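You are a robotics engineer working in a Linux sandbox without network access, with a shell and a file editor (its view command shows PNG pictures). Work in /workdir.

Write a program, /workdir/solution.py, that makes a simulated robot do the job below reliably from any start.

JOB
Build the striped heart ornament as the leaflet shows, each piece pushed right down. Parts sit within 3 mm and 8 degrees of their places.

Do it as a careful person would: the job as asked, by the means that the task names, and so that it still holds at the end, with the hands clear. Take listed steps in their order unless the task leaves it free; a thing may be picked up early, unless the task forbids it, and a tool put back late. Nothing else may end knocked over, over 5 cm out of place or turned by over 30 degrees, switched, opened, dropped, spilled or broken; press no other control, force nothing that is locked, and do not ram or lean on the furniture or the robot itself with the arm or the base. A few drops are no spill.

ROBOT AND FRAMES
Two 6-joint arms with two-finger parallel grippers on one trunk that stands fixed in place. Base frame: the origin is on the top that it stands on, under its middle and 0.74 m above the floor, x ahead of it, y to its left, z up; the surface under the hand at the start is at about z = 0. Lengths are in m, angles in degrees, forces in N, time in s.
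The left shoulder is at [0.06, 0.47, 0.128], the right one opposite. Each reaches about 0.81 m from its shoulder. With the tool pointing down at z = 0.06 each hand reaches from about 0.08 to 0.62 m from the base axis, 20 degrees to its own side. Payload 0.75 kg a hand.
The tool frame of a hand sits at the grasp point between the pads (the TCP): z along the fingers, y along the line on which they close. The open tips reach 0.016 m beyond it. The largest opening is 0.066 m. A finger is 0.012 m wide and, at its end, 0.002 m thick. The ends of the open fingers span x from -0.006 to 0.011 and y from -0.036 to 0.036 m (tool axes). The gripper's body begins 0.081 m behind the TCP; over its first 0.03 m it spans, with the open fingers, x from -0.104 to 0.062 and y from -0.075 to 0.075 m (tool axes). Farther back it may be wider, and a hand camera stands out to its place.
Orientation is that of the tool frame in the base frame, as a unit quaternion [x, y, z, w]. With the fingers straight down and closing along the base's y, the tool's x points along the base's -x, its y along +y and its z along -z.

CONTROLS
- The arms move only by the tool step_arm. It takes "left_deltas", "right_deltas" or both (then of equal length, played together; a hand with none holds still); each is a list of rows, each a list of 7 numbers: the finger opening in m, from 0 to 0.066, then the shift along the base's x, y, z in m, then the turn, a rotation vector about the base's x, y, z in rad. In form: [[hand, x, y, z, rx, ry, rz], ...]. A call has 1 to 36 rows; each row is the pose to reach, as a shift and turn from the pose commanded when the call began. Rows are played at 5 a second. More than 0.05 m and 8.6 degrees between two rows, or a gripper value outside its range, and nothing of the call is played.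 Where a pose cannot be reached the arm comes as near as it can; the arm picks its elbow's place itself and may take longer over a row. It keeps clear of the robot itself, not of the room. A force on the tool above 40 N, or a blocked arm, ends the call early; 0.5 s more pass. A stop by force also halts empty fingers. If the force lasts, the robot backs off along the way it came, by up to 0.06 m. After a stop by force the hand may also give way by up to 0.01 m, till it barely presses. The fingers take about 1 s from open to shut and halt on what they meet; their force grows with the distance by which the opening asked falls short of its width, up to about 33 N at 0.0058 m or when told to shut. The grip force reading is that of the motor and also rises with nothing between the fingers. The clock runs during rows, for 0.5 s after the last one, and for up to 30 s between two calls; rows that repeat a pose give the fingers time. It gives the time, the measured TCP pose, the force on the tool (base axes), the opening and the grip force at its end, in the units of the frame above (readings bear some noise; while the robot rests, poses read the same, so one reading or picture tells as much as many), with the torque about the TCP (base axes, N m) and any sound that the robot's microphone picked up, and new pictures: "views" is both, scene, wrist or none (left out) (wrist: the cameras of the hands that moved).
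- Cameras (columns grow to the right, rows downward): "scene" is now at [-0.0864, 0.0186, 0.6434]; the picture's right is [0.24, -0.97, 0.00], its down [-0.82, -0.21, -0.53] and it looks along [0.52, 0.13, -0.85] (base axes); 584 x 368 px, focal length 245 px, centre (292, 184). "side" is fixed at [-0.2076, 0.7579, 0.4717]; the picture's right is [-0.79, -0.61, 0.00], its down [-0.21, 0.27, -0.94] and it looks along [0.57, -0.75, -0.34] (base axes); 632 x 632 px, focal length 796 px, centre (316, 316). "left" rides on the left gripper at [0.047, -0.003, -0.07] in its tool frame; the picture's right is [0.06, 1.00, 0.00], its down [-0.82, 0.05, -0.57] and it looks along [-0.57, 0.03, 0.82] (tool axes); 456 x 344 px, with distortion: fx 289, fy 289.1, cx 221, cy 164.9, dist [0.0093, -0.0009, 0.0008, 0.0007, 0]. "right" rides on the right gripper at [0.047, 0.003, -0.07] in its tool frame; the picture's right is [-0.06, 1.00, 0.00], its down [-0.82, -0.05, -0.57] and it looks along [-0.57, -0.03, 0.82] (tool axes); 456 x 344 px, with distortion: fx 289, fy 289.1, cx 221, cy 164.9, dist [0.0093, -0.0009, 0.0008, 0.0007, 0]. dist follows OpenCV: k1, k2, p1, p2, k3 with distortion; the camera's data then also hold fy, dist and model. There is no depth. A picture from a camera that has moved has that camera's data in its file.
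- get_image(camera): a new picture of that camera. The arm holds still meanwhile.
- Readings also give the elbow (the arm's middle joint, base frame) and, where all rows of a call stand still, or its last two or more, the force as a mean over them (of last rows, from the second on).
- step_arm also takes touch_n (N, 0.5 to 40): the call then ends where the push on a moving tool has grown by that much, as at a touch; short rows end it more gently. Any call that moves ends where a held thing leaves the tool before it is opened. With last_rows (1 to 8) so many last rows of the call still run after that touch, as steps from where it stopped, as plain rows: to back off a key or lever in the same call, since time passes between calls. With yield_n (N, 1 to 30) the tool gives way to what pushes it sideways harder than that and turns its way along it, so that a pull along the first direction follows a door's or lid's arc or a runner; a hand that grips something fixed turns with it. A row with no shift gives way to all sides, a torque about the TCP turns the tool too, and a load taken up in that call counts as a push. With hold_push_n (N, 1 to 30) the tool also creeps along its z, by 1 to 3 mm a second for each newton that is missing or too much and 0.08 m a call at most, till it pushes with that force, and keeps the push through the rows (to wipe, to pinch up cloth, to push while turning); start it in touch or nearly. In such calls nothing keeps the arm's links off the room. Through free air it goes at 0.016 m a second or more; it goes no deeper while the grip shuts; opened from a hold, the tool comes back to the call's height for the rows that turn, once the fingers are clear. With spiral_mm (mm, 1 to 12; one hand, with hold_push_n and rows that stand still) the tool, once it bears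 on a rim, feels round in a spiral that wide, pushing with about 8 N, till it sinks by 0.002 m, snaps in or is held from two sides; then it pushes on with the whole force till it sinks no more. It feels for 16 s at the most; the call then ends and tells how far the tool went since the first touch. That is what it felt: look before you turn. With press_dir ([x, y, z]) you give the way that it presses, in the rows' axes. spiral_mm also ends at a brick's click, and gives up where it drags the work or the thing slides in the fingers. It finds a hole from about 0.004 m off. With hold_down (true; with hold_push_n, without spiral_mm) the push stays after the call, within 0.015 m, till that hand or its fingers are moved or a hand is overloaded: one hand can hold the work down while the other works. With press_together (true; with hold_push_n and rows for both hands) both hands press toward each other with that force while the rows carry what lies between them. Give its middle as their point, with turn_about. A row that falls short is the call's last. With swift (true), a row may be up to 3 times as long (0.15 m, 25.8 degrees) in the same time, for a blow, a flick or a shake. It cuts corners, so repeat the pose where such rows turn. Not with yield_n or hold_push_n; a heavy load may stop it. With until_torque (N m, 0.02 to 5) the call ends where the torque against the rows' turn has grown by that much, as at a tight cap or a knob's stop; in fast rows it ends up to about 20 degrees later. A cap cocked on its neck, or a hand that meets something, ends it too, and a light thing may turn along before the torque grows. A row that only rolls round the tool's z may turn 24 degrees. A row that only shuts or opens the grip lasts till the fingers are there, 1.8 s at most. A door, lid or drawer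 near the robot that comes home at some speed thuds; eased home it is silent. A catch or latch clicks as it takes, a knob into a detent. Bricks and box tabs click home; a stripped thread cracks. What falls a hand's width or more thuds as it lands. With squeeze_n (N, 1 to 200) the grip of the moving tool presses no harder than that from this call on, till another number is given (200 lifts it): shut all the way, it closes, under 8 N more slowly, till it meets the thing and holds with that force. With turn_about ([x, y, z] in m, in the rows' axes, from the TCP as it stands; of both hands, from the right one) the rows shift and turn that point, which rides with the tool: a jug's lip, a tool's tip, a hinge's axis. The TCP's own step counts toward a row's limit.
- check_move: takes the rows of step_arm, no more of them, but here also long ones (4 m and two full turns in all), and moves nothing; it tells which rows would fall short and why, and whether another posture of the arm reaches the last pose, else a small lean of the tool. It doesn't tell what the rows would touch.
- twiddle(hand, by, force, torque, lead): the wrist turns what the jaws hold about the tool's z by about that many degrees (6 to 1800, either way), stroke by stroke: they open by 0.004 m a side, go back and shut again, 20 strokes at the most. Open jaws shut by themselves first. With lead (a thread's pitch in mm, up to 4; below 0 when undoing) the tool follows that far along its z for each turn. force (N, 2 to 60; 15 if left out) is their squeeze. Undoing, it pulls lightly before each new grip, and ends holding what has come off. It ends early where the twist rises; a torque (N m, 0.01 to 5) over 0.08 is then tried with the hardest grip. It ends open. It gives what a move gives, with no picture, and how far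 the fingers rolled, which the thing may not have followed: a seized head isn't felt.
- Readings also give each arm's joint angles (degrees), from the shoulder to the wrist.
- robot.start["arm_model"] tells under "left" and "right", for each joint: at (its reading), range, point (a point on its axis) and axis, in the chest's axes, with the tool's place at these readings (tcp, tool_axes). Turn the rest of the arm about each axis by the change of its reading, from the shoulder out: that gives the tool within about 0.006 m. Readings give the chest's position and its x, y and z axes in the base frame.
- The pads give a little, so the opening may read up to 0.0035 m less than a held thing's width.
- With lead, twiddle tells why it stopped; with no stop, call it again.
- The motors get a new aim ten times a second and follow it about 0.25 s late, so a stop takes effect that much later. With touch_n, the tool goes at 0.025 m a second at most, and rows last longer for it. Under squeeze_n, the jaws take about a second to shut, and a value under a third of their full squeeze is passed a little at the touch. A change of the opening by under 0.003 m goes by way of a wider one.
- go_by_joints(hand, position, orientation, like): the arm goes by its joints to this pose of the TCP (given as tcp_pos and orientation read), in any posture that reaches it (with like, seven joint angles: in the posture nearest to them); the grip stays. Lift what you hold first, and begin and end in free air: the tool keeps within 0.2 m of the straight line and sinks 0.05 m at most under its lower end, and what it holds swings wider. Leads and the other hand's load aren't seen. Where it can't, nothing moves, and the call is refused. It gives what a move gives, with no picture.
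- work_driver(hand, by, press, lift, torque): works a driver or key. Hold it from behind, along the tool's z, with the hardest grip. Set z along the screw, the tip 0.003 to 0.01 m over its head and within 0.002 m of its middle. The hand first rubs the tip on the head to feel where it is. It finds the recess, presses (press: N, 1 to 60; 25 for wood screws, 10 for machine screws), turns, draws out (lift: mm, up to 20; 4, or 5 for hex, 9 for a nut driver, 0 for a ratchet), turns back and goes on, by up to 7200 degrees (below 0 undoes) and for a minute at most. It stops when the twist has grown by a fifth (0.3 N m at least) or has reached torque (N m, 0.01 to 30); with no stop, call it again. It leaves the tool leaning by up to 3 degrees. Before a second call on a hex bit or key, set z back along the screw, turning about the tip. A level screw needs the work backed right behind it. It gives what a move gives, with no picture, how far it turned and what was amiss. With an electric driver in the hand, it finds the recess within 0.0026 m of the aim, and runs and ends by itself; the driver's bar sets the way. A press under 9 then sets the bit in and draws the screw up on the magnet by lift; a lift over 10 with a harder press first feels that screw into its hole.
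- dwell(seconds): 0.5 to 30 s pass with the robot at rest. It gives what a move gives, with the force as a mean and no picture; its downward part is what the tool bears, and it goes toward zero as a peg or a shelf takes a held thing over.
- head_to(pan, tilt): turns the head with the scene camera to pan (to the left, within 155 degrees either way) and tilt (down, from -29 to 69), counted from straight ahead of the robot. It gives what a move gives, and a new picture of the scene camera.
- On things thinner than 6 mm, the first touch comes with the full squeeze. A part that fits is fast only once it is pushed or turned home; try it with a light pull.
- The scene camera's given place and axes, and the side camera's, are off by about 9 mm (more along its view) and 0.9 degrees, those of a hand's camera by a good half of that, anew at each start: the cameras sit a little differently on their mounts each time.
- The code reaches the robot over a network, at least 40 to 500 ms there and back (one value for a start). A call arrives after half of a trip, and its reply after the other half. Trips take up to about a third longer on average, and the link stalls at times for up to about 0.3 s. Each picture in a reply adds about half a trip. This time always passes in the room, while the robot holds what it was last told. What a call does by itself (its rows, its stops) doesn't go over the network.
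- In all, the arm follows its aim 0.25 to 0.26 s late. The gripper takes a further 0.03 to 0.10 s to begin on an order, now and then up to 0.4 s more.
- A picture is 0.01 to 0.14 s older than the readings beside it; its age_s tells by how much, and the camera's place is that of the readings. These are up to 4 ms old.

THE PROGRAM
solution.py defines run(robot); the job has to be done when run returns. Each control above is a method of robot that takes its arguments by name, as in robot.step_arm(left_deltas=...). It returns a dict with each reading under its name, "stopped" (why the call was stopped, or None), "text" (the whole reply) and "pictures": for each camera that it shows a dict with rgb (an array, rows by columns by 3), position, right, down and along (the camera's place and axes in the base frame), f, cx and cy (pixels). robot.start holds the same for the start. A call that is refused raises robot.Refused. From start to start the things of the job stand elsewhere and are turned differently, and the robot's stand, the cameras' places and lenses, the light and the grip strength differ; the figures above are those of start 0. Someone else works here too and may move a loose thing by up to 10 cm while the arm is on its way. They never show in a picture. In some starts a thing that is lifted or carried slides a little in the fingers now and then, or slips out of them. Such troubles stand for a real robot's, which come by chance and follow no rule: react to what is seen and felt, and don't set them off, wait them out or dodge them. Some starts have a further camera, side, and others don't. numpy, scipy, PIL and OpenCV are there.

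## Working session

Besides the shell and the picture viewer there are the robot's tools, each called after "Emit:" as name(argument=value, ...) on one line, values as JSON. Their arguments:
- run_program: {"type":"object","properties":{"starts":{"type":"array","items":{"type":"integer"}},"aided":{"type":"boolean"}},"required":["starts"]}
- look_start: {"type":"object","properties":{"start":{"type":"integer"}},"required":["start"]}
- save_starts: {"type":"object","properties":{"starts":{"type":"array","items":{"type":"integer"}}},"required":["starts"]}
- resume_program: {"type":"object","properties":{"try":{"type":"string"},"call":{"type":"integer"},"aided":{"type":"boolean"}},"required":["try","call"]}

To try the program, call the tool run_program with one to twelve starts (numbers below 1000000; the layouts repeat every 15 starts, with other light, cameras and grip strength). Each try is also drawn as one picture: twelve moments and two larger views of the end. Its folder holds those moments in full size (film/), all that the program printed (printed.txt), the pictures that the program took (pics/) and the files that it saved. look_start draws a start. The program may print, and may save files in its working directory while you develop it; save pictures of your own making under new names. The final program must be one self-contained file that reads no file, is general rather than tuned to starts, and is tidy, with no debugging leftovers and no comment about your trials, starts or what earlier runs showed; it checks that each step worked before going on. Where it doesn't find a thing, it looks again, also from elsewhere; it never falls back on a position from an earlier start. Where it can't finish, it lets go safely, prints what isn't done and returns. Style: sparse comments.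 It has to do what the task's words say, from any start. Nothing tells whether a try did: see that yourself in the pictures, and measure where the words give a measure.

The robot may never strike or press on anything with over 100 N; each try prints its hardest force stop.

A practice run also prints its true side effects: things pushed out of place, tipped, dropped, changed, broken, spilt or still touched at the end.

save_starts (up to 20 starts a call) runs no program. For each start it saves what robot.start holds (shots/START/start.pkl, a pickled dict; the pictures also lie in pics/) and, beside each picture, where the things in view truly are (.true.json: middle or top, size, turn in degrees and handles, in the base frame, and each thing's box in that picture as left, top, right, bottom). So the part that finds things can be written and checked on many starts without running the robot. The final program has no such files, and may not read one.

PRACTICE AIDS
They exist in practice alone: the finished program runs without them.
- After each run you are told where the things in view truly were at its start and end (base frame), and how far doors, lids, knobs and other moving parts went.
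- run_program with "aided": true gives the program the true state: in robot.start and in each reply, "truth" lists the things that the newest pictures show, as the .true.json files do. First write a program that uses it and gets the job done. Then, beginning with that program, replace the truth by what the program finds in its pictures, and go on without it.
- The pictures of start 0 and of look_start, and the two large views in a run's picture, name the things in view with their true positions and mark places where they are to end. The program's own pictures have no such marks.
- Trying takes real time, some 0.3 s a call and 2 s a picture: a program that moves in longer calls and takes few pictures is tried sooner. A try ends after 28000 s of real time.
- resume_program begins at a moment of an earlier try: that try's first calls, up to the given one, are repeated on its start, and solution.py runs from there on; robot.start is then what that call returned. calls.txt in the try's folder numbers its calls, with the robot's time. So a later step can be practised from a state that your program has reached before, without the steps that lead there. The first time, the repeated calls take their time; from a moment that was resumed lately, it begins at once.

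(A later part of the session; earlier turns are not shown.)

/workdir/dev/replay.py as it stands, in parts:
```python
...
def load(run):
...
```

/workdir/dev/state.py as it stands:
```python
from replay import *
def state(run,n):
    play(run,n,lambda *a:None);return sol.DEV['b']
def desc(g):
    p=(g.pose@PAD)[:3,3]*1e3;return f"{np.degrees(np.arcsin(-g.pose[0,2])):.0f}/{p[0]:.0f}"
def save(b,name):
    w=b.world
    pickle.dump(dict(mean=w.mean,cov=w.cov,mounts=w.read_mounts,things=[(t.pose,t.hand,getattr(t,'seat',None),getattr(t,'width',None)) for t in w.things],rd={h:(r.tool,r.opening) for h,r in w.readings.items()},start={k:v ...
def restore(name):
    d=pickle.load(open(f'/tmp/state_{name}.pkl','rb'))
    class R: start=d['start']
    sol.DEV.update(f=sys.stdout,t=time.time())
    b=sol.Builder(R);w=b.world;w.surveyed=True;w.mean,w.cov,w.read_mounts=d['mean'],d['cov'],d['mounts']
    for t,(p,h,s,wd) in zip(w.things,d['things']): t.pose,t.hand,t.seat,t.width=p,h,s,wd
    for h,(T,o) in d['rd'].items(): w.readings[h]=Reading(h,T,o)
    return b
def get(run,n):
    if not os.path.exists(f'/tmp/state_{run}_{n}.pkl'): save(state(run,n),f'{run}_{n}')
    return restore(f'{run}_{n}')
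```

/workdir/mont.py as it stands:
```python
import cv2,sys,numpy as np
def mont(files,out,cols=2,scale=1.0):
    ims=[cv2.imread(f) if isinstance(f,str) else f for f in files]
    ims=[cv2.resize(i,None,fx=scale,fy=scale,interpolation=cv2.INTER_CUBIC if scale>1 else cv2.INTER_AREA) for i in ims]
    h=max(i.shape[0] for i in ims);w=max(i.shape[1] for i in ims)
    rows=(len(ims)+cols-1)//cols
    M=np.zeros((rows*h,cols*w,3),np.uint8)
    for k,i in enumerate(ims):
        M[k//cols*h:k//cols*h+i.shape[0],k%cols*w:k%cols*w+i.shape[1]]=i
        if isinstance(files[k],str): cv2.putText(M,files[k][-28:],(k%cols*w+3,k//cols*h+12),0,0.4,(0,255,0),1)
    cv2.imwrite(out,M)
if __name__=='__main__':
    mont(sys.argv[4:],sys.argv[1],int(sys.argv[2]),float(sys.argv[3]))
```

Emit:
run_program(starts=[90,91,92,93,94,95,96,97], aided=true)

```text
start 90: the program ran to its end; ended at 2585 s after 364 calls; force stops 0; side effects: none; picture: runs/029_start90/film.png
truly, at the start (base frame, m): square dowel middle [0.255, 0.18, 0.09], turned -90.0 degrees; wooden spool middle [0.085, -0.046, 0.017], turned 167.0 degrees; purple heart slat middle [0.427, -0.118, 0.021], turned 86.0 degrees; blue heart slat middle [0.446, 0.345, 0.021], turned -147.0 degrees; white heart slat middle [0.561, -0.259, 0.012], turned 152.0 degrees; teal heart slat middle [0.188, 0.229, 0.018], turned -75.0 degrees; pink heart slat middle [0.228, -0.293, 0.027], turned -15.0 degrees; red heart lobe middle [0.31, 0.256, 0.029], turned 155.0 degrees; red heart lobe middle [0.203, 0.062, 0.029], turned 61.0 degrees; cast oval base middle [0.31, 0.035, 0.025], turned -90.0 degrees; heart project board middle [0.35, 0.035, 0.015], turned -90.0 degrees; striped ornament leaflet middle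 [0.596, 0.035, 0.133], turned -90.0 degrees; tea towel middle [0.357, -0.45, 0.021], its own corners [[0.471, -0.361, 0.014], [0.468, -0.447, 0.01], [0.261, -0.543, 0.001], [0.388, -0.409, 0.046]], 21% lying open
truly, at the end (base frame, m): square dowel middle [0.242, 0.182, 0.097], turned -90.0 degrees; wooden spool middle [0.085, -0.046, 0.017], turned 167.0 degrees; purple heart slat middle [0.427, -0.118, 0.021], turned 86.0 degrees; blue heart slat middle [0.446, 0.345, 0.021], turned -147.0 degrees; white heart slat middle [0.561, -0.259, 0.012], turned 152.0 degrees; teal heart slat middle [0.188, 0.229, 0.018], turned -75.0 degrees; pink heart slat middle [0.228, -0.293, 0.027], turned -15.0 degrees; red heart lobe middle [0.31, 0.256, 0.029], turned 155.0 degrees; red heart lobe middle [0.203, 0.062, 0.029], turned 61.0 degrees; tea towel middle [0.357, -0.45, 0.021], its own corners [[0.471, -0.361, 0.014], [0.468, -0.447, 0.01], [0.261, -0.543, 0.001], [0.388, -0.409, 0.046]], 21% lying open; blue sock middle [0.349, 0.495, 0.004], its own corners (two of the hem, then the upper outer ends) [[0.208, 0.533, 0.005], [0.341, 0.43, 0.005], [0.501, 0.502, 0.006], [0.474, 0.552, 0.007]], the middle of its top edge [0.32, 0.5, 0.001], 100% lying open; blue sock middle [0.349, 0.59, 0.004], its own corners (two of the hem, then the upper outer ends) [[0.208, 0.628, 0.005], [0.341, 0.525, 0.005], [0.501, 0.597, 0.006], [0.474, 0.647, 0.007]], the middle of its top edge [0.32, 0.595, 0.001], 100% lying open; art brush middle [0.632, 0.584, 0.126], turned -152.0 degrees; art brush middle [0.632, 0.602, 0.126], turned 160.0 degrees; art brush middle [0.643, 0.577, 0.125], turned -155.0 degrees; tall glass middle [0.652, 0.594, 0.075], turned 110.0 degrees
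CRASH

start 91: the program ran to its end; ended at 426 s after 136 calls; force stops 0; side effects: none; picture: runs/029_start91/film.png
truly, at the start (base frame, m): square dowel middle [0.255, 0.18, 0.09], turned -90.0 degrees; wooden spool middle [0.294, -0.135, 0.026], turned -70.0 degrees; purple heart slat middle [0.277, -0.303, 0.021], turned -167.0 degrees; blue heart slat middle [0.377, 0.303, 0.021], turned -89.0 degrees; white heart slat middle [0.44, -0.2, 0.021], turned -87.0 degrees; teal heart slat middle [0.216, 0.285, 0.021], turned 113.0 degrees; pink heart slat middle [0.37, -0.259, 0.027], turned -101.0 degrees; red heart lobe middle [0.447, 0.263, 0.029], turned 127.0 degrees; red heart lobe middle [0.431, 0.019, 0.029], turned 125.0 degrees; cast oval base middle [0.31, 0.035, 0.025], turned -90.0 degrees; heart project board middle [0.35, 0.035, 0.015], turned -90.0 degrees; tea towel middle [0.357, -0.45, 0.021], its own corners [[0.471, -0.361, 0.014], [0.468, -0.447, 0.01], [0.261, -0.543, 0.001], [0.388, -0.409, 0.046]], 21% lying open; striped ornament leaflet middle [0.596, 0.035, 0.133], turned -90.0 degrees
truly, at the end (base frame, m): square dowel middle [0.31, 0.036, 0.1], turned -90.0 degrees; wooden spool middle [0.31, 0.036, 0.058], turned -85.0 degrees; purple heart slat middle [0.277, -0.303, 0.021], turned -167.0 degrees; blue heart slat middle [0.377, 0.303, 0.021], turned -89.0 degrees; white heart slat middle [0.44, -0.2, 0.021], turned -87.0 degrees; teal heart slat middle [0.216, 0.285, 0.021], turned 113.0 degrees; pink heart slat middle [0.37, -0.259, 0.027], turned -101.0 degrees; red heart lobe middle [0.447, 0.263, 0.029], turned 127.0 degrees; red heart lobe middle [0.431, 0.019, 0.029], turned 125.0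 degrees; cast oval base middle [0.31, 0.035, 0.025], turned -90.0 degrees; blue sock middle [0.349, 0.495, 0.004], its own corners (two of the hem, then the upper outer ends) [[0.208, 0.533, 0.005], [0.341, 0.43, 0.005], [0.501, 0.502, 0.006], [0.474, 0.552, 0.007]], the middle of its top edge [0.32, 0.5, 0.001], 100% lying open; heart project board middle [0.35, 0.035, 0.015], turned -90.0 degrees; blue sock middle [0.349, 0.59, 0.004], its own corners (two of the hem, then the upper outer ends) [[0.208, 0.628, 0.005], [0.341, 0.525, 0.005], [0.501, 0.597, 0.006], [0.474, 0.647, 0.007]], the middle of its top edge [0.32, 0.595, 0.001], 100% lying open; striped ornament leaflet middle [0.596, 0.035, 0.133], turned -90.0 degrees; art brush middle [0.632, 0.584, 0.126], turned -152.0 degrees; art brush middle [0.632, 0.602, 0.126], turned 160.0 degrees
CRASH

start 92: the program ran to its end; ended at 2624 s after 363 calls; force stops 0; side effects: none; picture: runs/029_start92/film.png
truly, at the start (base frame, m): square dowel middle [0.255, 0.18, 0.09], turned -90.0 degrees; wooden spool middle [0.317, -0.082, 0.026], turned 166.0 degrees; purple heart slat middle [0.237, -0.103, 0.021], turned -83.0 degrees; blue heart slat middle [0.287, 0.277, 0.021], turned -92.0 degrees; white heart slat middle [0.432, -0.137, 0.021], turned 92.0 degrees; teal heart slat middle [0.44, 0.255, 0.021], turned -88.0 degrees; pink heart slat middle [0.37, -0.205, 0.027], turned -93.0 degrees; red heart lobe middle [0.085, 0.189, 0.02], turned 38.0 degrees; red heart lobe middle [0.206, -0.255, 0.029], turned -61.0 degrees; cast oval base middle [0.31, 0.035, 0.025], turned -90.0 degrees; heart project board middle [0.35, 0.035, 0.015], turned -90.0 degrees; tea towel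 middle [0.357, -0.45, 0.021], its own corners [[0.47, -0.361, 0.014], [0.467, -0.447, 0.01], [0.261, -0.543, 0.001], [0.388, -0.409, 0.046]], 21% lying open; striped ornament leaflet middle [0.596, 0.035, 0.133], turned -90.0 degrees; thread spool middle [0.66, -0.515, 0.022], turned 90.0 degrees
truly, at the end (base frame, m): square dowel middle [0.255, 0.18, 0.09], turned -92.0 degrees; wooden spool middle [0.317, -0.082, 0.026], turned 166.0 degrees; purple heart slat middle [0.237, -0.103, 0.021], turned -83.0 degrees; blue heart slat middle [0.287, 0.277, 0.021], turned -92.0 degrees; white heart slat middle [0.432, -0.137, 0.021], turned 92.0 degrees; teal heart slat middle [0.44, 0.255, 0.021], turned -88.0 degrees; pink heart slat middle [0.37, -0.205, 0.027], turned -93.0 degrees; red heart lobe middle [0.085, 0.189, 0.02], turned 38.0 degrees; red heart lobe middle [0.206, -0.255, 0.029], turned -61.0 degrees; tea towel middle [0.357, -0.45, 0.021], its own corners [[0.47, -0.361, 0.014], [0.467, -0.447, 0.01], [0.261, -0.543, 0.001], [0.388, -0.409, 0.046]], 21% lying open; blue sock middle [0.349, 0.495, 0.004], its own corners (two of the hem, then the upper outer ends) [[0.208, 0.532, 0.005], [0.341, 0.429, 0.005], [0.501, 0.502, 0.006], [0.474, 0.552, 0.007]], the middle of its top edge [0.321, 0.5, 0.001], 100% lying open; art brush middle [0.643, 0.576, 0.125], turned -155.0 degrees; art brush middle [0.633, 0.584, 0.126], turned -152.0 degrees; striped ornament leaflet middle [0.596, 0.035, 0.133], turned -90.0 degrees; art brush middle [0.632, 0.602, 0.126], turned 160.0 degrees; blue sock middle [0.349, 0.59, 0.004], its own corners (two of the hem, then the upper outer ends) [[0.208, 0.627, 0.005], [0.341, 0.524, 0.005], [0.501, 0.597, 0.006], [0.474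, 0.647, 0.007]], the middle of its top edge [0.321, 0.595, 0.001], 100% lying open
CRASH

start 93: the program ran to its end; ended at 724 s after 213 calls; force stops 0; side effects: none; picture: runs/029_start93/film.png
truly, at the start (base frame, m): square dowel middle [0.255, 0.18, 0.09], turned -90.0 degrees; wooden spool middle [0.258, -0.225, 0.026], turned 163.0 degrees; purple heart slat middle [0.26, -0.295, 0.021], turned -66.0 degrees; blue heart slat middle [0.346, 0.182, 0.021], turned 23.0 degrees; white heart slat middle [0.399, -0.154, 0.021], turned 13.0 degrees; teal heart slat middle [0.41, 0.356, 0.021], turned -166.0 degrees; pink heart slat middle [0.221, 0.047, 0.027], turned 84.0 degrees; red heart lobe middle [0.253, 0.286, 0.029], turned 134.0 degrees; red heart lobe middle [0.422, -0.034, 0.029], turned -16.0 degrees; cast oval base middle [0.31, 0.035, 0.025], turned -90.0 degrees; heart project board middle [0.35, 0.035, 0.015], turned -90.0 degrees; striped ornament leaflet middle [0.596, 0.035, 0.133], turned -90.0 degrees; tea towel middle [0.357, -0.45, 0.021], its own corners [[0.471, -0.361, 0.014], [0.468, -0.447, 0.01], [0.261, -0.543, 0.001], [0.388, -0.409, 0.046]], 21% lying open
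truly, at the end (base frame, m): square dowel middle [0.31, 0.034, 0.1], turned -90.0 degrees; wooden spool middle [0.31, 0.034, 0.058], turned -142.0 degrees; purple heart slat middle [0.26, -0.295, 0.021], turned -66.0 degrees; blue heart slat middle [0.346, 0.182, 0.021], turned 23.0 degrees; white heart slat middle [0.399, -0.154, 0.021], turned 13.0 degrees; teal heart slat middle [0.41, 0.356, 0.021], turned -166.0 degrees; pink heart slat middle [0.29, -0.103, 0.027], turned 31.0 degrees; red heart lobe middle [0.253, 0.286, 0.029], turned 134.0 degrees; red heart lobe middle [0.422, -0.034, 0.029], turned -16.0 degrees; cast oval base middle [0.31, 0.035, 0.025], turned -90.0 degrees; blue sock middle [0.349, 0.495, 0.004], its own corners (two of the hem, then the upper outer ends) [[0.208, 0.533, 0.005], [0.341, 0.43, 0.005], [0.501, 0.502, 0.006], [0.474, 0.552, 0.007]], the middle of its top edge [0.32, 0.5, 0.001], 100% lying open; blue sock middle [0.349, 0.59, 0.004], its own corners (two of the hem, then the upper outer ends) [[0.208, 0.628, 0.005], [0.341, 0.525, 0.005], [0.501, 0.597, 0.006], [0.474, 0.647, 0.007]], the middle of its top edge [0.32, 0.595, 0.001], 100% lying open; heart project board middle [0.35, 0.035, 0.015], turned -90.0 degrees; striped ornament leaflet middle [0.596, 0.035, 0.133], turned -90.0 degrees; art brush middle [0.632, 0.584, 0.126], turned -152.0 degrees; art brush middle [0.632, 0.602, 0.126], turned 160.0 degrees
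CRASH

start 94: the program ran to its end; ended at 2554 s after 368 calls; force stops 0; side effects: none; picture: runs/029_start94/film.png
truly, at the start (base frame, m): square dowel middle [0.255, 0.18, 0.09], turned -90.0 degrees; wooden spool middle [0.44, 0.06, 0.026], turned 95.0 degrees; purple heart slat middle [0.217, -0.025, 0.021], turned -80.0 degrees; blue heart slat middle [0.333, 0.198, 0.021], turned 7.0 degrees; white heart slat middle [0.417, -0.171, 0.021], turned 40.0 degrees; teal heart slat middle [0.445, 0.31, 0.021], turned -156.0 degrees; pink heart slat middle [0.297, -0.307, 0.027], turned -16.0 degrees; red heart lobe middle [0.326, 0.338, 0.029], turned 84.0 degrees; red heart lobe middle [0.135, -0.133, 0.02], turned 37.0 degrees; cast oval base middle [0.31, 0.035, 0.025], turned -90.0 degrees; heart project board middle [0.35, 0.035, 0.015], turned -90.0 degrees; tea towel middle [0.357, -0.45, 0.021], its own corners [[0.47, -0.361, 0.014], [0.467, -0.447, 0.01], [0.261, -0.543, 0.001], [0.388, -0.409, 0.046]], 21% lying open; striped ornament leaflet middle [0.596, 0.035, 0.133], turned -90.0 degrees; thread spool middle [0.66, -0.515, 0.022], turned 90.0 degrees
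truly, at the end (base frame, m): square dowel middle [0.249, 0.185, 0.09], turned -90.0 degrees; wooden spool middle [0.44, 0.06, 0.026], turned 95.0 degrees; purple heart slat middle [0.217, -0.025, 0.021], turned -80.0 degrees; blue heart slat middle [0.333, 0.198, 0.021], turned 7.0 degrees; white heart slat middle [0.417, -0.171, 0.021], turned 40.0 degrees; teal heart slat middle [0.445, 0.31, 0.021], turned -156.0 degrees; pink heart slat middle [0.297, -0.307, 0.027], turned -16.0 degrees; red heart lobe middle [0.326, 0.338, 0.029], turned 84.0 degrees; red heart lobe middle [0.135, -0.133, 0.02], turned 37.0 degrees; blue sock middle [0.349, 0.495, 0.004], its own corners (two of the hem, then the upper outer ends) [[0.208, 0.532, 0.005], [0.341, 0.429, 0.005], [0.501, 0.502, 0.006], [0.474, 0.552, 0.007]], the middle of its top edge [0.321, 0.5, 0.001], 100% lying open; blue sock middle [0.349, 0.59, 0.004], its own corners (two of the hem, then the upper outer ends) [[0.208, 0.627, 0.005], [0.341, 0.524, 0.005], [0.501, 0.597, 0.006], [0.474, 0.647, 0.007]], the middle of its top edge [0.321, 0.595, 0.001], 100% lying open; art brush middle [0.633, 0.584, 0.126], turned -152.0 degrees; art brush middle [0.632, 0.602, 0.126], turned 160.0 degrees; art brush middle [0.643, 0.576, 0.125], turned -155.0 degrees; art brush middle [0.639, 0.611, 0.126], turned 128.0 degrees; cast oval base middle [0.31, 0.035, 0.025], turned -90.0 degrees
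CRASH

start 95: the program ran to its end; ended at 2558 s after 344 calls; force stops 0; side effects: none; picture: runs/029_start95/film.png
truly, at the start (base frame, m): square dowel middle [0.255, 0.18, 0.09], turned -90.0 degrees; wooden spool middle [0.458, -0.078, 0.026], turned 114.0 degrees; purple heart slat middle [0.367, -0.281, 0.021], turned 84.0 degrees; blue heart slat middle [0.351, 0.369, 0.021], turned -34.0 degrees; white heart slat middle [0.377, -0.192, 0.021], turned 0.0 degrees; teal heart slat middle [0.396, 0.263, 0.021], turned 173.0 degrees; pink heart slat middle [0.228, -0.243, 0.027], turned 92.0 degrees; red heart lobe middle [0.215, 0.247, 0.029], turned -37.0 degrees; red heart lobe middle [0.181, 0.126, 0.026], turned 153.0 degrees; cast oval base middle [0.31, 0.035, 0.025], turned -90.0 degrees; tea towel middle [0.357, -0.45, 0.021], its own corners [[0.47, -0.361, 0.014], [0.467, -0.447, 0.01], [0.261, -0.543, 0.001], [0.388, -0.409, 0.046]], 21% lying open; heart project board middle [0.35, 0.035, 0.015], turned -90.0 degrees; striped ornament leaflet middle [0.596, 0.035, 0.133], turned -90.0 degrees; thread spool middle [0.66, -0.515, 0.022], turned 90.0 degrees
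truly, at the end (base frame, m): square dowel middle [0.251, 0.185, 0.09], turned -90.0 degrees; wooden spool middle [0.458, -0.078, 0.026], turned 114.0 degrees; purple heart slat middle [0.367, -0.281, 0.021], turned 84.0 degrees; blue heart slat middle [0.351, 0.369, 0.021], turned -34.0 degrees; white heart slat middle [0.377, -0.192, 0.021], turned 0.0 degrees; teal heart slat middle [0.396, 0.263, 0.021], turned 173.0 degrees; pink heart slat middle [0.228, -0.243, 0.027], turned 92.0 degrees; red heart lobe middle [0.215, 0.247, 0.029], turned -37.0 degrees; red heart lobe middle [0.181, 0.126, 0.026], turned 153.0 degrees; tea towel middle [0.357, -0.45, 0.021], its own corners [[0.47, -0.361, 0.014], [0.467, -0.447, 0.01], [0.261, -0.543, 0.001], [0.388, -0.409, 0.046]], 21% lying open; blue sock middle [0.349, 0.495, 0.004], its own corners (two of the hem, then the upper outer ends) [[0.208, 0.532, 0.005], [0.341, 0.429, 0.005], [0.501, 0.502, 0.006], [0.474, 0.552, 0.007]], the middle of its top edge [0.321, 0.5, 0.001], 100% lying open; blue sock middle [0.349, 0.59, 0.004], its own corners (two of the hem, then the upper outer ends) [[0.208, 0.627, 0.005], [0.341, 0.524, 0.005], [0.501, 0.597, 0.006], [0.474, 0.647, 0.007]], the middle of its top edge [0.321, 0.595, 0.001], 100% lying open; art brush middle [0.633, 0.584, 0.126], turned -152.0 degrees; art brush middle [0.632, 0.602, 0.126], turned 160.0 degrees; art brush middle [0.643, 0.576, 0.125], turned -155.0 degrees
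CRASH

start 96: the program ran to its end; ended at 441 s after 136 calls; force stops 0; side effects: none; picture: runs/029_start96/film.png
truly, at the start (base frame, m): square dowel middle [0.255, 0.18, 0.09], turned -90.0 degrees; wooden spool middle [0.337, 0.171, 0.026], turned -90.0 degrees; purple heart slat middle [0.256, -0.227, 0.021], turned -8.0 degrees; blue heart slat middle [0.394, 0.244, 0.021], turned 77.0 degrees; white heart slat middle [0.36, -0.086, 0.021], turned -178.0 degrees; teal heart slat middle [0.454, 0.165, 0.021], turned 80.0 degrees; pink heart slat middle [0.157, -0.147, 0.023], turned 8.0 degrees; red heart lobe middle [0.197, 0.32, 0.029], turned -166.0 degrees; red heart lobe middle [0.45, -0.159, 0.029], turned 127.0 degrees; cast oval base middle [0.31, 0.035, 0.025], turned -90.0 degrees; heart project board middle [0.35, 0.035, 0.015], turned -90.0 degrees; striped ornament leaflet middle [0.596, 0.035, 0.133], turned -90.0 degrees; tea towel middle [0.357, -0.45, 0.021], its own corners [[0.47, -0.361, 0.014], [0.467, -0.447, 0.01], [0.261, -0.543, 0.001], [0.388, -0.409, 0.046]], 21% lying open
truly, at the end (base frame, m): square dowel middle [0.31, 0.035, 0.1], turned 90.0 degrees; wooden spool middle [0.309, 0.035, 0.058], turned -72.0 degrees; purple heart slat middle [0.256, -0.227, 0.021], turned -7.0 degrees; blue heart slat middle [0.394, 0.244, 0.021], turned 77.0 degrees; white heart slat middle [0.36, -0.086, 0.021], turned -178.0 degrees; teal heart slat middle [0.454, 0.165, 0.021], turned 81.0 degrees; pink heart slat middle [0.157, -0.147, 0.023], turned 8.0 degrees; red heart lobe middle [0.197, 0.32, 0.029], turned -166.0 degrees; red heart lobe middle [0.45, -0.159, 0.029], turned 127.0 degrees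; cast oval base middle [0.31, 0.035, 0.025], turned -90.0 degrees; tea towel middle [0.357, -0.45, 0.021], its own corners [[0.47, -0.361, 0.014], [0.467, -0.447, 0.01], [0.261, -0.543, 0.001], [0.388, -0.409, 0.046]], 21% lying open; heart project board middle [0.35, 0.035, 0.015], turned -90.0 degrees; striped ornament leaflet middle [0.596, 0.035, 0.133], turned -90.0 degrees
CRASH

start 97: the program ran to its end; ended at 539 s after 186 calls; force stops 0; side effects: none; picture: runs/029_start97/film.png
truly, at the start (base frame, m): square dowel middle [0.255, 0.18, 0.09], turned -90.0 degrees; wooden spool middle [0.223, -0.06, 0.026], turned 86.0 degrees; purple heart slat middle [0.162, -0.126, 0.012], turned 9.0 degrees; blue heart slat middle [0.374, 0.188, 0.021], turned -28.0 degrees; white heart slat middle [0.403, -0.309, 0.021], turned -26.0 degrees; teal heart slat middle [0.13, 0.205, 0.012], turned -78.0 degrees; pink heart slat middle [0.33, -0.201, 0.027], turned 24.0 degrees; red heart lobe middle [0.433, 0.288, 0.029], turned -61.0 degrees; red heart lobe middle [0.445, -0.035, 0.029], turned 87.0 degrees; cast oval base middle [0.31, 0.035, 0.025], turned -90.0 degrees; heart project board middle [0.35, 0.035, 0.015], turned -90.0 degrees; tea towel middle [0.357, -0.45, 0.021], its own corners [[0.47, -0.361, 0.014], [0.467, -0.447, 0.01], [0.261, -0.543, 0.001], [0.388, -0.409, 0.046]], 21% lying open; striped ornament leaflet middle [0.596, 0.035, 0.133], turned -90.0 degrees; thread spool middle [0.66, -0.515, 0.022], turned 90.0 degrees
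truly, at the end (base frame, m): square dowel middle [0.31, 0.035, 0.1], turned 90.0 degrees; wooden spool middle [0.311, 0.035, 0.058], turned 112.0 degrees; purple heart slat middle [0.162, -0.126, 0.012], turned 9.0 degrees; blue heart slat middle [0.374, 0.188, 0.021], turned -28.0 degrees; white heart slat middle [0.403, -0.309, 0.021], turned -26.0 degrees; teal heart slat middle [0.129, 0.205, 0.012], turned -78.0 degrees; pink heart slat middle [0.33, -0.201, 0.027], turned 25.0 degrees; red heart lobe middle [0.433, 0.288, 0.029], turned -61.0 degrees; red heart lobe middle [0.445, -0.035, 0.029], turned 87.0 degrees; cast oval base middle [0.31, 0.035, 0.025], turned -90.0 degrees; blue sock middle [0.349, 0.495, 0.004], its own corners (two of the hem, then the upper outer ends) [[0.208, 0.532, 0.005], [0.341, 0.429, 0.005], [0.501, 0.502, 0.006], [0.474, 0.552, 0.007]], the middle of its top edge [0.321, 0.5, 0.001], 100% lying open; heart project board middle [0.35, 0.035, 0.015], turned -90.0 degrees; blue sock middle [0.349, 0.59, 0.004], its own corners (two of the hem, then the upper outer ends) [[0.208, 0.627, 0.005], [0.341, 0.524, 0.005], [0.501, 0.597, 0.006], [0.474, 0.647, 0.007]], the middle of its top edge [0.321, 0.595, 0.001], 100% lying open; striped ornament leaflet middle [0.596, 0.035, 0.133], turned -90.0 degrees; art brush middle [0.633, 0.584, 0.126], turned -152.0 degrees; art brush middle [0.632, 0.602, 0.126], turned 160.0 degrees
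CRASH
```

```bash
cd /workdir && for s in 90 92 94 95 91 93 96 97; do echo "--- $s"; grep "DROP\|SETBACK\|identify\|== find\|== tour\|== grasp\|hand_over\|set_down" runs/029_start$s/log.txt | awk '$1>20' | sed 's/  */ /g' | cut -c1-130 | head -17; done
```

```text
--- 90
22 identify sp -> 0.804 sp[-225.8 -81.7 17.9] lean[-0. -0.2] yaw90.0 T[-225 -81 17] t0 y77
22 identify do -> 0.726 do[-55.1 145.1 91.7] lean[-0.1 -0.1] yaw89.9 T[-55 145 90] t0 y0
24 == grasp do left 50/[-2. 0. 0.] 0.032 t=367
31 DROP do 6 15
32 SETBACK the dowel slipped out of the fingers
35 == find do t=394
42 identify do -> 0.000 do[-114.1 282.1 2.5] lean[ 2.4 57.2] yaw58.7 T[-68 147 97] t10 y0
46 identify do -> 0.229 do[-52.9 -12.4 9.2] lean[-26. 50.9] yaw50.2 T[-68 147 97] t10 y0
50 identify do -> 0.447 do[-41.6 48.9 17.1] lean[ 9.6 56.4] yaw24.7 T[-68 147 97] t10 y0
55 identify do -> 0.000 do[115.3 513.6 2.2] lean[50.2 27.3] yaw37.2 T[-68 147 97] t10 y0
59 identify do -> 0.557 do[ 35.2 -516.3 57.5] lean[ 28.2 -28.4] yaw35.6 T[-68 147 97] t10 y0
59 == tour t=723
83 identify do -> 0.000 do[ 61.7 459.5 55.6] lean[-24.1 -31.6] yaw-37.2 T[-68 147 97] t10 y0
87 identify do -> 0.375 do[146.1 474.9 54.7] lean[23. 48.2] yaw-1.1 T[-68 147 97] t10 y0
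91 identify do -> 0.000 do[-33.8 486.4 61.2] lean[-34.8 1.8] yaw50.5 T[-68 147 97] t10 y0
95 identify do -> 0.408 do[ 121.4 -467.6 86. ] lean[ 0.1 -41. ] yaw-6.6 T[-68 147 97] t10 y0
95 == grasp do right 50/[-2. 0. 0.] 0.032 t=1147
--- 92
22 identify sp -> 0.829 sp[ 7.4 -117.5 26.6] lean[ 0.7 -0.1] yaw-87.8 T[ 7 -117 26] t0 y76
22 identify do -> 0.815 do[-54.4 145.5 90. ] lean[ 0.2 -0.2] yaw-89.8 T[-55 145 90] t0 y0
24 == grasp do left 50/[-2. 0. 0.] 0.032 t=366
31 DROP do 6 15
32 SETBACK the dowel slipped out of the fingers
35 == find do t=395
42 identify do -> 0.000 do[-113.8 284.2 6.3] lean[ 2.1 57.1] yaw70.7 T[-55 145 90] t0 y-2
46 identify do -> 0.576 do[-120. 5.1 6.4] lean[ 0.2 57.3] yaw89.9 T[-55 145 90] t0 y-2
50 identify do -> 0.000 do[-108.4 81. -5.1] lean[ -0.2 -57.3] yaw-88.8 T[-55 145 90] t0 y-2
55 identify do -> 0.490 do[335.7 232.8 72.3] lean[-45. -16.] yaw-82.1 T[-55 145 90] t0 y-2
59 identify do -> 0.500 do[268.6 221.5 30.7] lean[52.2 10.7] yaw-53.4 T[-55 145 90] t0 y-2
59 == tour t=770
82 identify do -> 0.602 do[ 102.8 -396.1 60. ] lean[-29.5 28.2] yaw28.8 T[-55 145 90] t0 y-2
86 identify do -> 0.581 do[-120.8 6.5 7.9] lean[ 0. 57.3] yaw89.7 T[-55 145 90] t0 y-2
90 identify do -> 0.370 do[-144.3 19.4 60.3] lean[-16.5 -38.4] yaw-10.1 T[-55 145 90] t0 y-2
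94 identify do -> 0.570 do[-123.3 -172. 12.3] lean[ 1.8 57.3] yaw-89.0 T[-55 145 90] t0 y-2
94 == grasp do right 50/[-2. 0. 0.] 0.032 t=1189
--- 94
23 identify sp -> 0.825 sp[130.6 25.1 25.5] lean[ 1.2 -0.4] yaw89.4 T[130 25 26] t0 y5
23 identify do -> 0.779 do[-54.4 145.2 91.2] lean[ 0.5 -0.4] yaw90.0 T[-55 145 90] t0 y0
25 == grasp do left 50/[-2. 0. 0.] 0.032 t=380
32 DROP do 6 15
33 SETBACK the dowel slipped out of the fingers
36 == find do t=406
43 identify do -> 0.000 do[-102.8 -11. 2.2] lean[-5.4 56.3] yaw84.9 T[-61 150 90] t7 y0
47 identify do -> 0.483 do[-120.6 39. 12.1] lean[-1.5 57.2] yaw88.2 T[-61 150 90] t7 y0
51 identify do -> 0.584 do[-106.2 280.2 11. ] lean[ 3.3 57.2] yaw77.1 T[-61 150 90] t7 y0
56 identify do -> 0.000 do[100.6 502.8 4.4] lean[53.8 19.1] yaw7.5 T[-61 150 90] t7 y0
60 identify do -> 0.518 do[339.4 231.7 79.4] lean[41.8 15.8] yaw86.1 T[-61 150 90] t7 y0
60 == tour t=763
83 identify do -> 0.000 do[115.1 509.9 -0.8] lean[52.1 23.9] yaw25.8 T[-61 150 90] t7 y0
87 identify do -> 0.406 do[-15.8 499.3 9. ] lean[-50.4 27.1] yaw-26.3 T[-61 150 90] t7 y0
91 identify do -> 0.409 do[146.2 473.5 55.9] lean[24.8 43.2] yaw-33.2 T[-61 150 90] t7 y0
95 identify do -> 0.397 do[ 92.9 488. 25.7] lean[48.4 28.2] yaw-40.3 T[-61 150 90] t7 y0
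95 == grasp do left 72/[3.5 0. 0. ] 0.032 t=1180
--- 95
22 identify sp -> 0.818 sp[ 148.9 -113.8 25.3] lean[ 0.4 -0.1] yaw-87.2 T[ 148 -113 26] t0 y24
22 identify do -> 0.823 do[-54.9 146.3 93.3] lean[ 0.1 -0.5] yaw-89.6 T[-55 145 90] t0 y0
24 == grasp do left 50/[-2. 0. 0.] 0.032 t=386
31 DROP do 6 15
32 SETBACK the dowel slipped out of the fingers
35 == find do t=416
42 identify do -> 0.000 do[-119.2 5.2 5.9] lean[-0.1 57.3] yaw-89.6 T[-59 150 90] t5 y0
46 identify do -> 0.000 do[-118.2 281.4 7. ] lean[ 0.5 57.3] yaw-89.2 T[-59 150 90] t5 y0
50 identify do -> 0.367 do[96.4 85.5 21.4] lean[ 4.3 57.1] yaw78.0 T[-59 150 90] t5 y0
55 identify do -> 0.000 do[118.2 516.1 -1.4] lean[50.4 27.3] yaw27.7 T[-59 150 90] t5 y0
59 identify do -> 0.417 do[ -13.6 -491.5 4.7] lean[-1.1 57.3] yaw-85.0 T[-59 150 90] t5 y0
59 == tour t=801
83 identify do -> 0.464 do[ 99.2 500.9 9.4] lean[52.6 22.6] yaw30.5 T[-59 150 90] t5 y0
87 identify do -> 0.375 do[ 38.9 443.1 69.1] lean[-13.9 -28.7] yaw-16.6 T[-59 150 90] t5 y0
91 identify do -> 0.356 do[130. 445.6 69.5] lean[24.1 43.5] yaw-34.2 T[-59 150 90] t5 y0
95 identify do -> 0.000 do[-16.8 503.4 3.9] lean[-49.6 28.6] yaw-28.6 T[-59 150 90] t5 y0
95 SETBACK the dowel is not to be seen
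--- 91
22 identify sp -> 0.858 sp[ -16. -170.8 26.5] lean[ 0.5 -0.1] yaw-86.9 T[ -16 -170 26] t0 y20
22 identify do -> 0.815 do[-55.1 145.4 90.8] lean[-0. -0.2] yaw89.8 T[-55 145 90] t0 y0
24 == grasp do left 50/[-2. 0. 0.] 0.032 t=375
31 DROP do 6 15
32 SETBACK the dowel slipped out of the fingers
35 == find do t=403
42 identify do -> 0.804 do[-135.5 145.8 24.3] lean[55.9 0.2] yaw-76.1 T[-137 145 22] t102 y0
42 == grasp do left 50/[-2. 0. 0.] 0.032 t=458
79 == grasp sp right 50/[-4. 0. 12.] 0.052 t=562
86 DROP sp 6 15
87 SETBACK the spool slipped out of the fingers
90 == find sp t=597
97 identify sp -> 0.848 sp[ -12.3 -160.9 27. ] lean[0.2 0.7] yaw-89.6 T[ -12 -160 26] t0 y33
97 == grasp sp right 50/[-4. 0. 12.] 0.052 t=637
--- 93
22 identify sp -> 0.807 sp[ -51.4 -261.2 26.2] lean[-0.2 -0.6] yaw89.8 T[ -52 -260 26] t0 y73
22 identify do -> 0.813 do[-54.8 145.6 90.6] lean[ 0.1 -0.2] yaw-89.7 T[-55 145 90] t0 y0
24 == grasp pi right 30/[45. 0. 2.5] 0.042 t=372
33 == set_down pi 0.042 t=403
50 == grasp do left 50/[-2. 0. 0.] 0.032 t=480
57 DROP do 6 15
58 SETBACK the dowel slipped out of the fingers
61 == find do t=511
68 identify do -> 0.671 do[-135.9 152.5 24.3] lean[-55.2 10.5] yaw87.6 T[-136 152 22] t102 y-10
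72 identify do -> 0.000 do[-131.8 156.6 17. ] lean[-55.2 10.2] yaw-38.1 T[-136 152 22] t102 y-10
76 identify do -> 0.523 do[-121.9 294.2 46.8] lean[13.6 47. ] yaw-10.6 T[-136 152 22] t102 y-10
81 identify do -> 0.523 do[327.1 221. 74. ] lean[42.2 9.9] yaw-87.6 T[-136 152 22] t102 y-10
85 identify do -> 0.776 do[-134.9 152.6 25.4] lean[-55.1 10.2] yaw-87.3 T[-136 152 22] t102 y-10
85 == grasp do left 50/[-2. 0. 0.] 0.032 t=831
120 == grasp sp right 50/[-4. 0. 12.] 0.052 t=959
127 DROP sp 6 15
128 SETBACK the spool slipped out of the fingers
--- 96
22 identify r2 -> 0.236 r2[ 15. -491.5 18.4] lean[8.3 8.9] yaw37.9 T[ 140 -194 29] t0 y37
22 identify r2 -> 0.943 r2[ 141. -194.5 27.5] lean[-0.1 -0.2] yaw37.2 T[ 140 -194 29] t0 y37
22 identify sp -> 0.783 sp[ 27.6 136.5 26.7] lean[0. 0.6] yaw89.5 T[ 27 136 26] t0 y0
22 identify do -> 0.781 do[-55.1 145.2 91.1] lean[ 0.1 -0.2] yaw-88.5 T[-55 145 90] t0 y0
24 == grasp do left 50/[-2. 0. 0.] 0.032 t=391
31 DROP do 6 15
32 SETBACK the dowel slipped out of the fingers
35 == find do t=419
42 identify do -> 0.598 do[-108.8 130.6 15.1] lean[52.8 21.4] yaw53.3 T[-153 112 12] t94 y21
46 identify do -> 0.836 do[-154.4 113.1 14. ] lean[53.3 20.7] yaw76.0 T[-153 112 12] t94 y21
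46 == grasp do left 50/[-2. 0. 0.] 0.032 t=536
81 == grasp sp left 50/[-4. 0. 12.] 0.052 t=635
88 DROP sp 6 15
89 SETBACK the spool slipped out of the fingers
92 == find sp t=671
99 identify sp -> 0.802 sp[ 27.1 138.4 27.2] lean[ 0.4 -0.3] yaw89.5 T[ 27 138 26] t0 y-1
99 == grasp sp left 52/[-4. 0. 12.] 0.052 t=704
--- 97
22 identify sp -> 0.850 sp[-87. -95.4 26.2] lean[-0.2 -0.1] yaw89.7 T[-87 -95 26] t0 y-4
22 identify do -> 0.798 do[-54.4 145.8 91. ] lean[ 0. -0.1] yaw89.9 T[-55 145 90] t0 y0
24 == grasp do left 50/[-2. 0. 0.] 0.032 t=371
31 DROP do 6 15
32 SETBACK the dowel slipped out of the fingers
35 == find do t=400
42 identify do -> 0.000 do[-124.5 139.3 7.7] lean[53.5 20.6] yaw28.7 T[-134 132 32] t93 y-78
46 identify do -> 0.748 do[-133.2 128.4 24.4] lean[54.7 16.8] yaw-75.3 T[-134 132 32] t93 y-78
46 == grasp do left 60/[3.5 0. 0. ] 0.032 t=525
131 == grasp sp right 50/[-4. 0. 12.] 0.052 t=760
138 DROP sp 6 15
139 SETBACK the spool slipped out of the fingers
142 == find sp t=789
149 identify sp -> 0.760 sp[-144.8 -91.6 16.7] lean[-19.6 53.9] yaw-28.6 T[-144 -91 15] t90 y-70
149 == grasp sp right 56/[-4. 0. 12.] 0.044 t=824
```

```bash
cd /workdir && cat dev/dbg.py dev/t10.py dev/res.py dev/mkstate.py; sed -n 30,45p runs/029_start92/calls.txt | cut -c1-100; ls runs/029_start92/pics/*.png | sed -n 25,45p | xargs -n1 basename | tr '\n' ' '
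```

```text
import os,sys
if os.environ.get("OWN"):
    _d="/tmp/old_"+os.environ["OWN"];os.makedirs(_d,exist_ok=True);open(_d+"/sol.py","w").write(open("/workdir/runs/"+os.environ["OWN"]+"/solution.py").read().split("import os, pickle")[0]);sys.path.insert(0,_d)
import os;os.environ['OPENBLAS_NUM_THREADS']='1'
import sys;sys.path.insert(0,'/workdir')
from sol import *
import pickle,json,time,glob
from mont import mont
np.set_printoptions(precision=1,suppress=True,linewidth=200)
def draw(w,v,k=2,things=None,label=''):
    im=cv2.resize(np.ascontiguousarray(v.rgb[...,::-1]).astype(np.uint8),None,fx=k,fy=k,interpolation=cv2.INTER_CUBIC)
    fr=w.layout(v,w.mean)
    for t in things or w.known():
        l=w.outline(v,t,fr)
        if len(l.points)<2: continue
        m,f=v.edge_steps(l,t.colour,2)
        for p,ok in zip(l.pixels,f&(abs(m)<1.2)): cv2.circle(im,tuple(np.int32(((p+.5)*k-.5)*16)),12,(0,255,0) if ok else (0,0,255),-1,cv2.LINE_AA,4)
    cv2.putText(im,label,(4,16),0,.55,(0,255,255),2)
    return im
"""t10.py RUN STATE_CALL piece x y calls...: identify from saved pictures"""
from state import *
run,n,k=sys.argv[1],int(sys.argv[2]),int(sys.argv[3]);b=get(run,n);L=load(run);p=b.pieces[k];p.pose=None
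sol.DEV['r']=type('R',(),dict(n=0,last={}))()
views=[v for c in sys.argv[6:] for v in b.world.take(L[int(c)][2])];t=time.time()
near=shift(float(sys.argv[4]),float(sys.argv[5]),.006)@turn('z',-83)@turn('y',90)
print(b.identify(p,views,near),time.time()-t)
mont([draw(b.world,v,1.3) for v in views],'/workdir/v/m.png',3)
def _restore(b,name):
    d=pickle.load(open(f'/tmp/state_{name}.pkl','rb'));w=b.world;w.surveyed=True;w.mean,w.cov,w.read_mounts=d['mean'],d['cov'],d['mounts']
    for t,(p,h,s,wd) in zip(w.things,d['things']):
        t.pose,t.hand,t.seat,t.width,t.gripped=p,h,s,wd,p
        if h: b.arms.opening[h]=0.0;t.lifts=1
    w.take(b.robot.start)
def _run(robot):
    import glob
    b=Builder(robot);here=np.r_[robot.start['left_tcp_pos'],robot.start['right_tcp_pos']]
    def off(f):
        d=pickle.load(open(f,'rb'))['rd'];return norm(here-np.r_[d['left'][0][:3,3],d['right'][0][:3,3]])
    f=min(glob.glob('/tmp/state_*.pkl'),key=off);LOG('state',f,off(f));assert off(f)<.003;_restore(b,f[11:-4])
    exec(open('/workdir/dev/scen.py').read(),{**globals(),'b':b,'name':f[11:-4]})
from state import *
run=sys.argv[1];N=list(map(int,sys.argv[2:]));tk=World.take
def take(s,r):
    n=sol.DEV['r'].n
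    if n-1 in N and sol.DEV.get('saved')!=n-1: sol.DEV['saved']=n-1;save(sol.DEV['b'],f'{run}_{n-1}')
    return tk(s,r)
World.take=take
play(run,max(N)+1,lambda *a:None)
30 182.4 s step_arm
31 184.2 s step_arm
32 188.6 s step_arm
33 190.3 s step_arm
34 194.0 s step_arm
35 194.1 s get_image
36 194.5 s get_image
37 198.6 s step_arm
38 202.8 s step_arm
39 214.6 s step_arm
40 220.6 s step_arm
41 226.0 s step_arm
42 226.1 s get_image
43 248.6 s step_arm
44 254.0 s step_arm
45 260.2 s step_arm
041_left.png 043_left.png 044_left.png 047_left.png 051_scene.png 052_scene.png 053_left.png 054_left.png 055_left.png 057_left.png 060_scene.png 061_left.png 063_left.png 065_scene.png 066_left.png 068_left.png 070_scene.png 071_scene.png 072_left.png 074_left.png 076_scene.png 
```

```bash
cd /workdir/dev && cat > t14.py <<'E'
"""t14.py RUN: dumps builder + all views up to the first find"""
from state import *
run=sys.argv[1];L=load(run)
n=[int(l.split()[0]) for l in open(f'/workdir/runs/{run}/log.txt') if '== find do' in l][0]
get(run,n)
print(run,n)
E
(for s in 90 92 94 95; do python3 t14.py 029_start$s; done > /tmp/a.txt 2>&1 &  for s in 91 93 96 97; do python3 t14.py 029_start$s; done > /tmp/b.txt 2>&1; wait); cat /tmp/a.txt /tmp/b.txt | grep -v replay; cd ../runs/029_start92/pics; python3 /workdir/mont.py /workdir/v/m.png 3 1.2 052_scene.png 053_left.png 054_left.png
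```

```text
029_start90 35
029_start92 35
029_start94 36
029_start95 35
029_start91 35
029_start93 61
029_start96 35
029_start97 35
```

View /workdir/v/m.png

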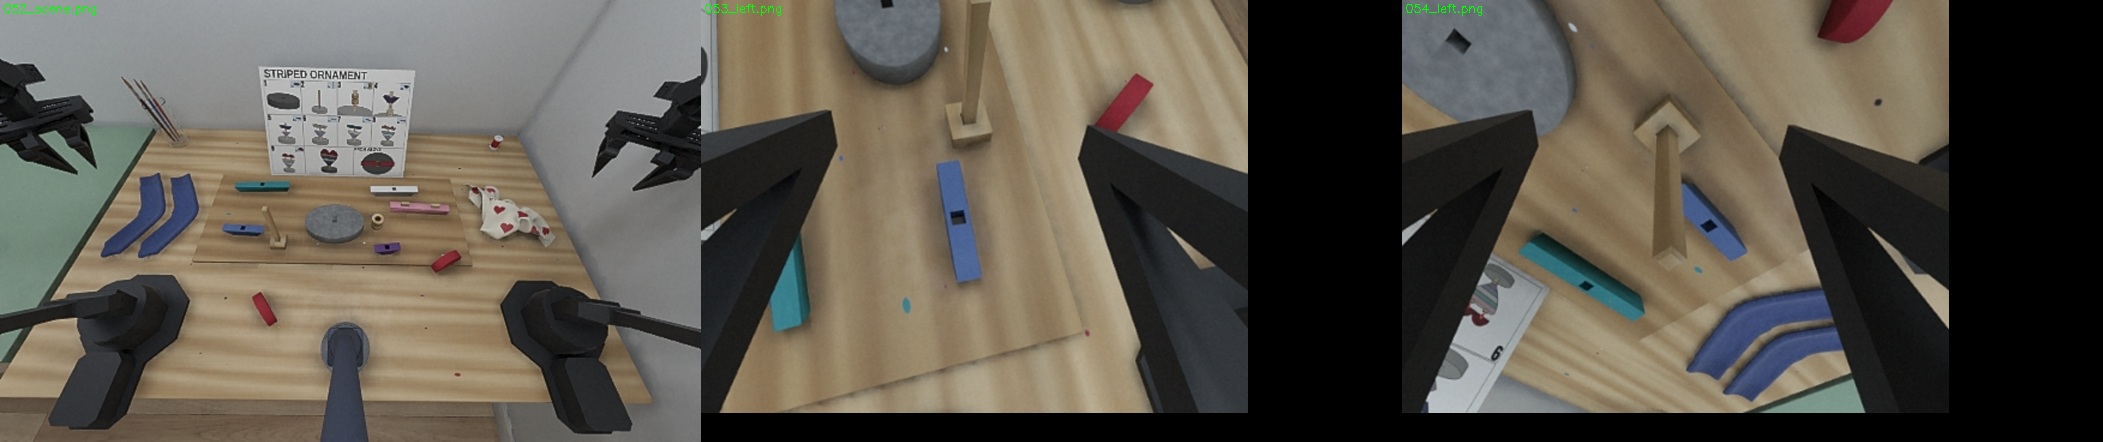

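```bash
cd /workdir/dev && cat > t15.py <<'E'
from state import *
ims=[]
for s,n in ((90,35),(92,35),(91,35),(93,61),(96,35),(97,35)):
    L=load(f'029_start{s}')
    a=[r['pictures']['scene']['rgb'] for m,k,r in L if m=='head_to'][0];b=L[n+1][2]['pictures']['scene']['rgb']
    f=lambda x:np.log(cv2.GaussianBlur(x.astype(np.float32),(0,0),.7)+8)
    d=f(a)-f(b);print(s,np.median(d,(0,1)).round(3).tolist(),np.median(abs(d)).round(3))
    ims.append(np.hstack([np.ascontiguousarray(b[...,::-1]),np.clip(128+d*600,0,255).astype(np.uint8)[...,::-1]])[90:300,np.r_[120:400,584+120:584+400]])
mont([cv2.resize(i,None,fx=1.5,fy=1.5) for i in ims],'/workdir/v/m.png',2)
E
python3 t15.py
```

```text
90 [0.013000000268220901, 0.014000000432133675, 0.014000000432133675] 0.014
92 [0.017999999225139618, 0.017999999225139618, 0.017999999225139618] 0.019
91 [0.017000000923871994, 0.017999999225139618, 0.017999999225139618] 0.022
93 [0.07100000232458115, 0.07199999690055847, 0.07500000298023224] 0.073
96 [0.020999999716877937, 0.020999999716877937, 0.02199999988079071] 0.022
97 [0.0430000014603138, 0.04399999976158142, 0.04600000008940697] 0.045
```

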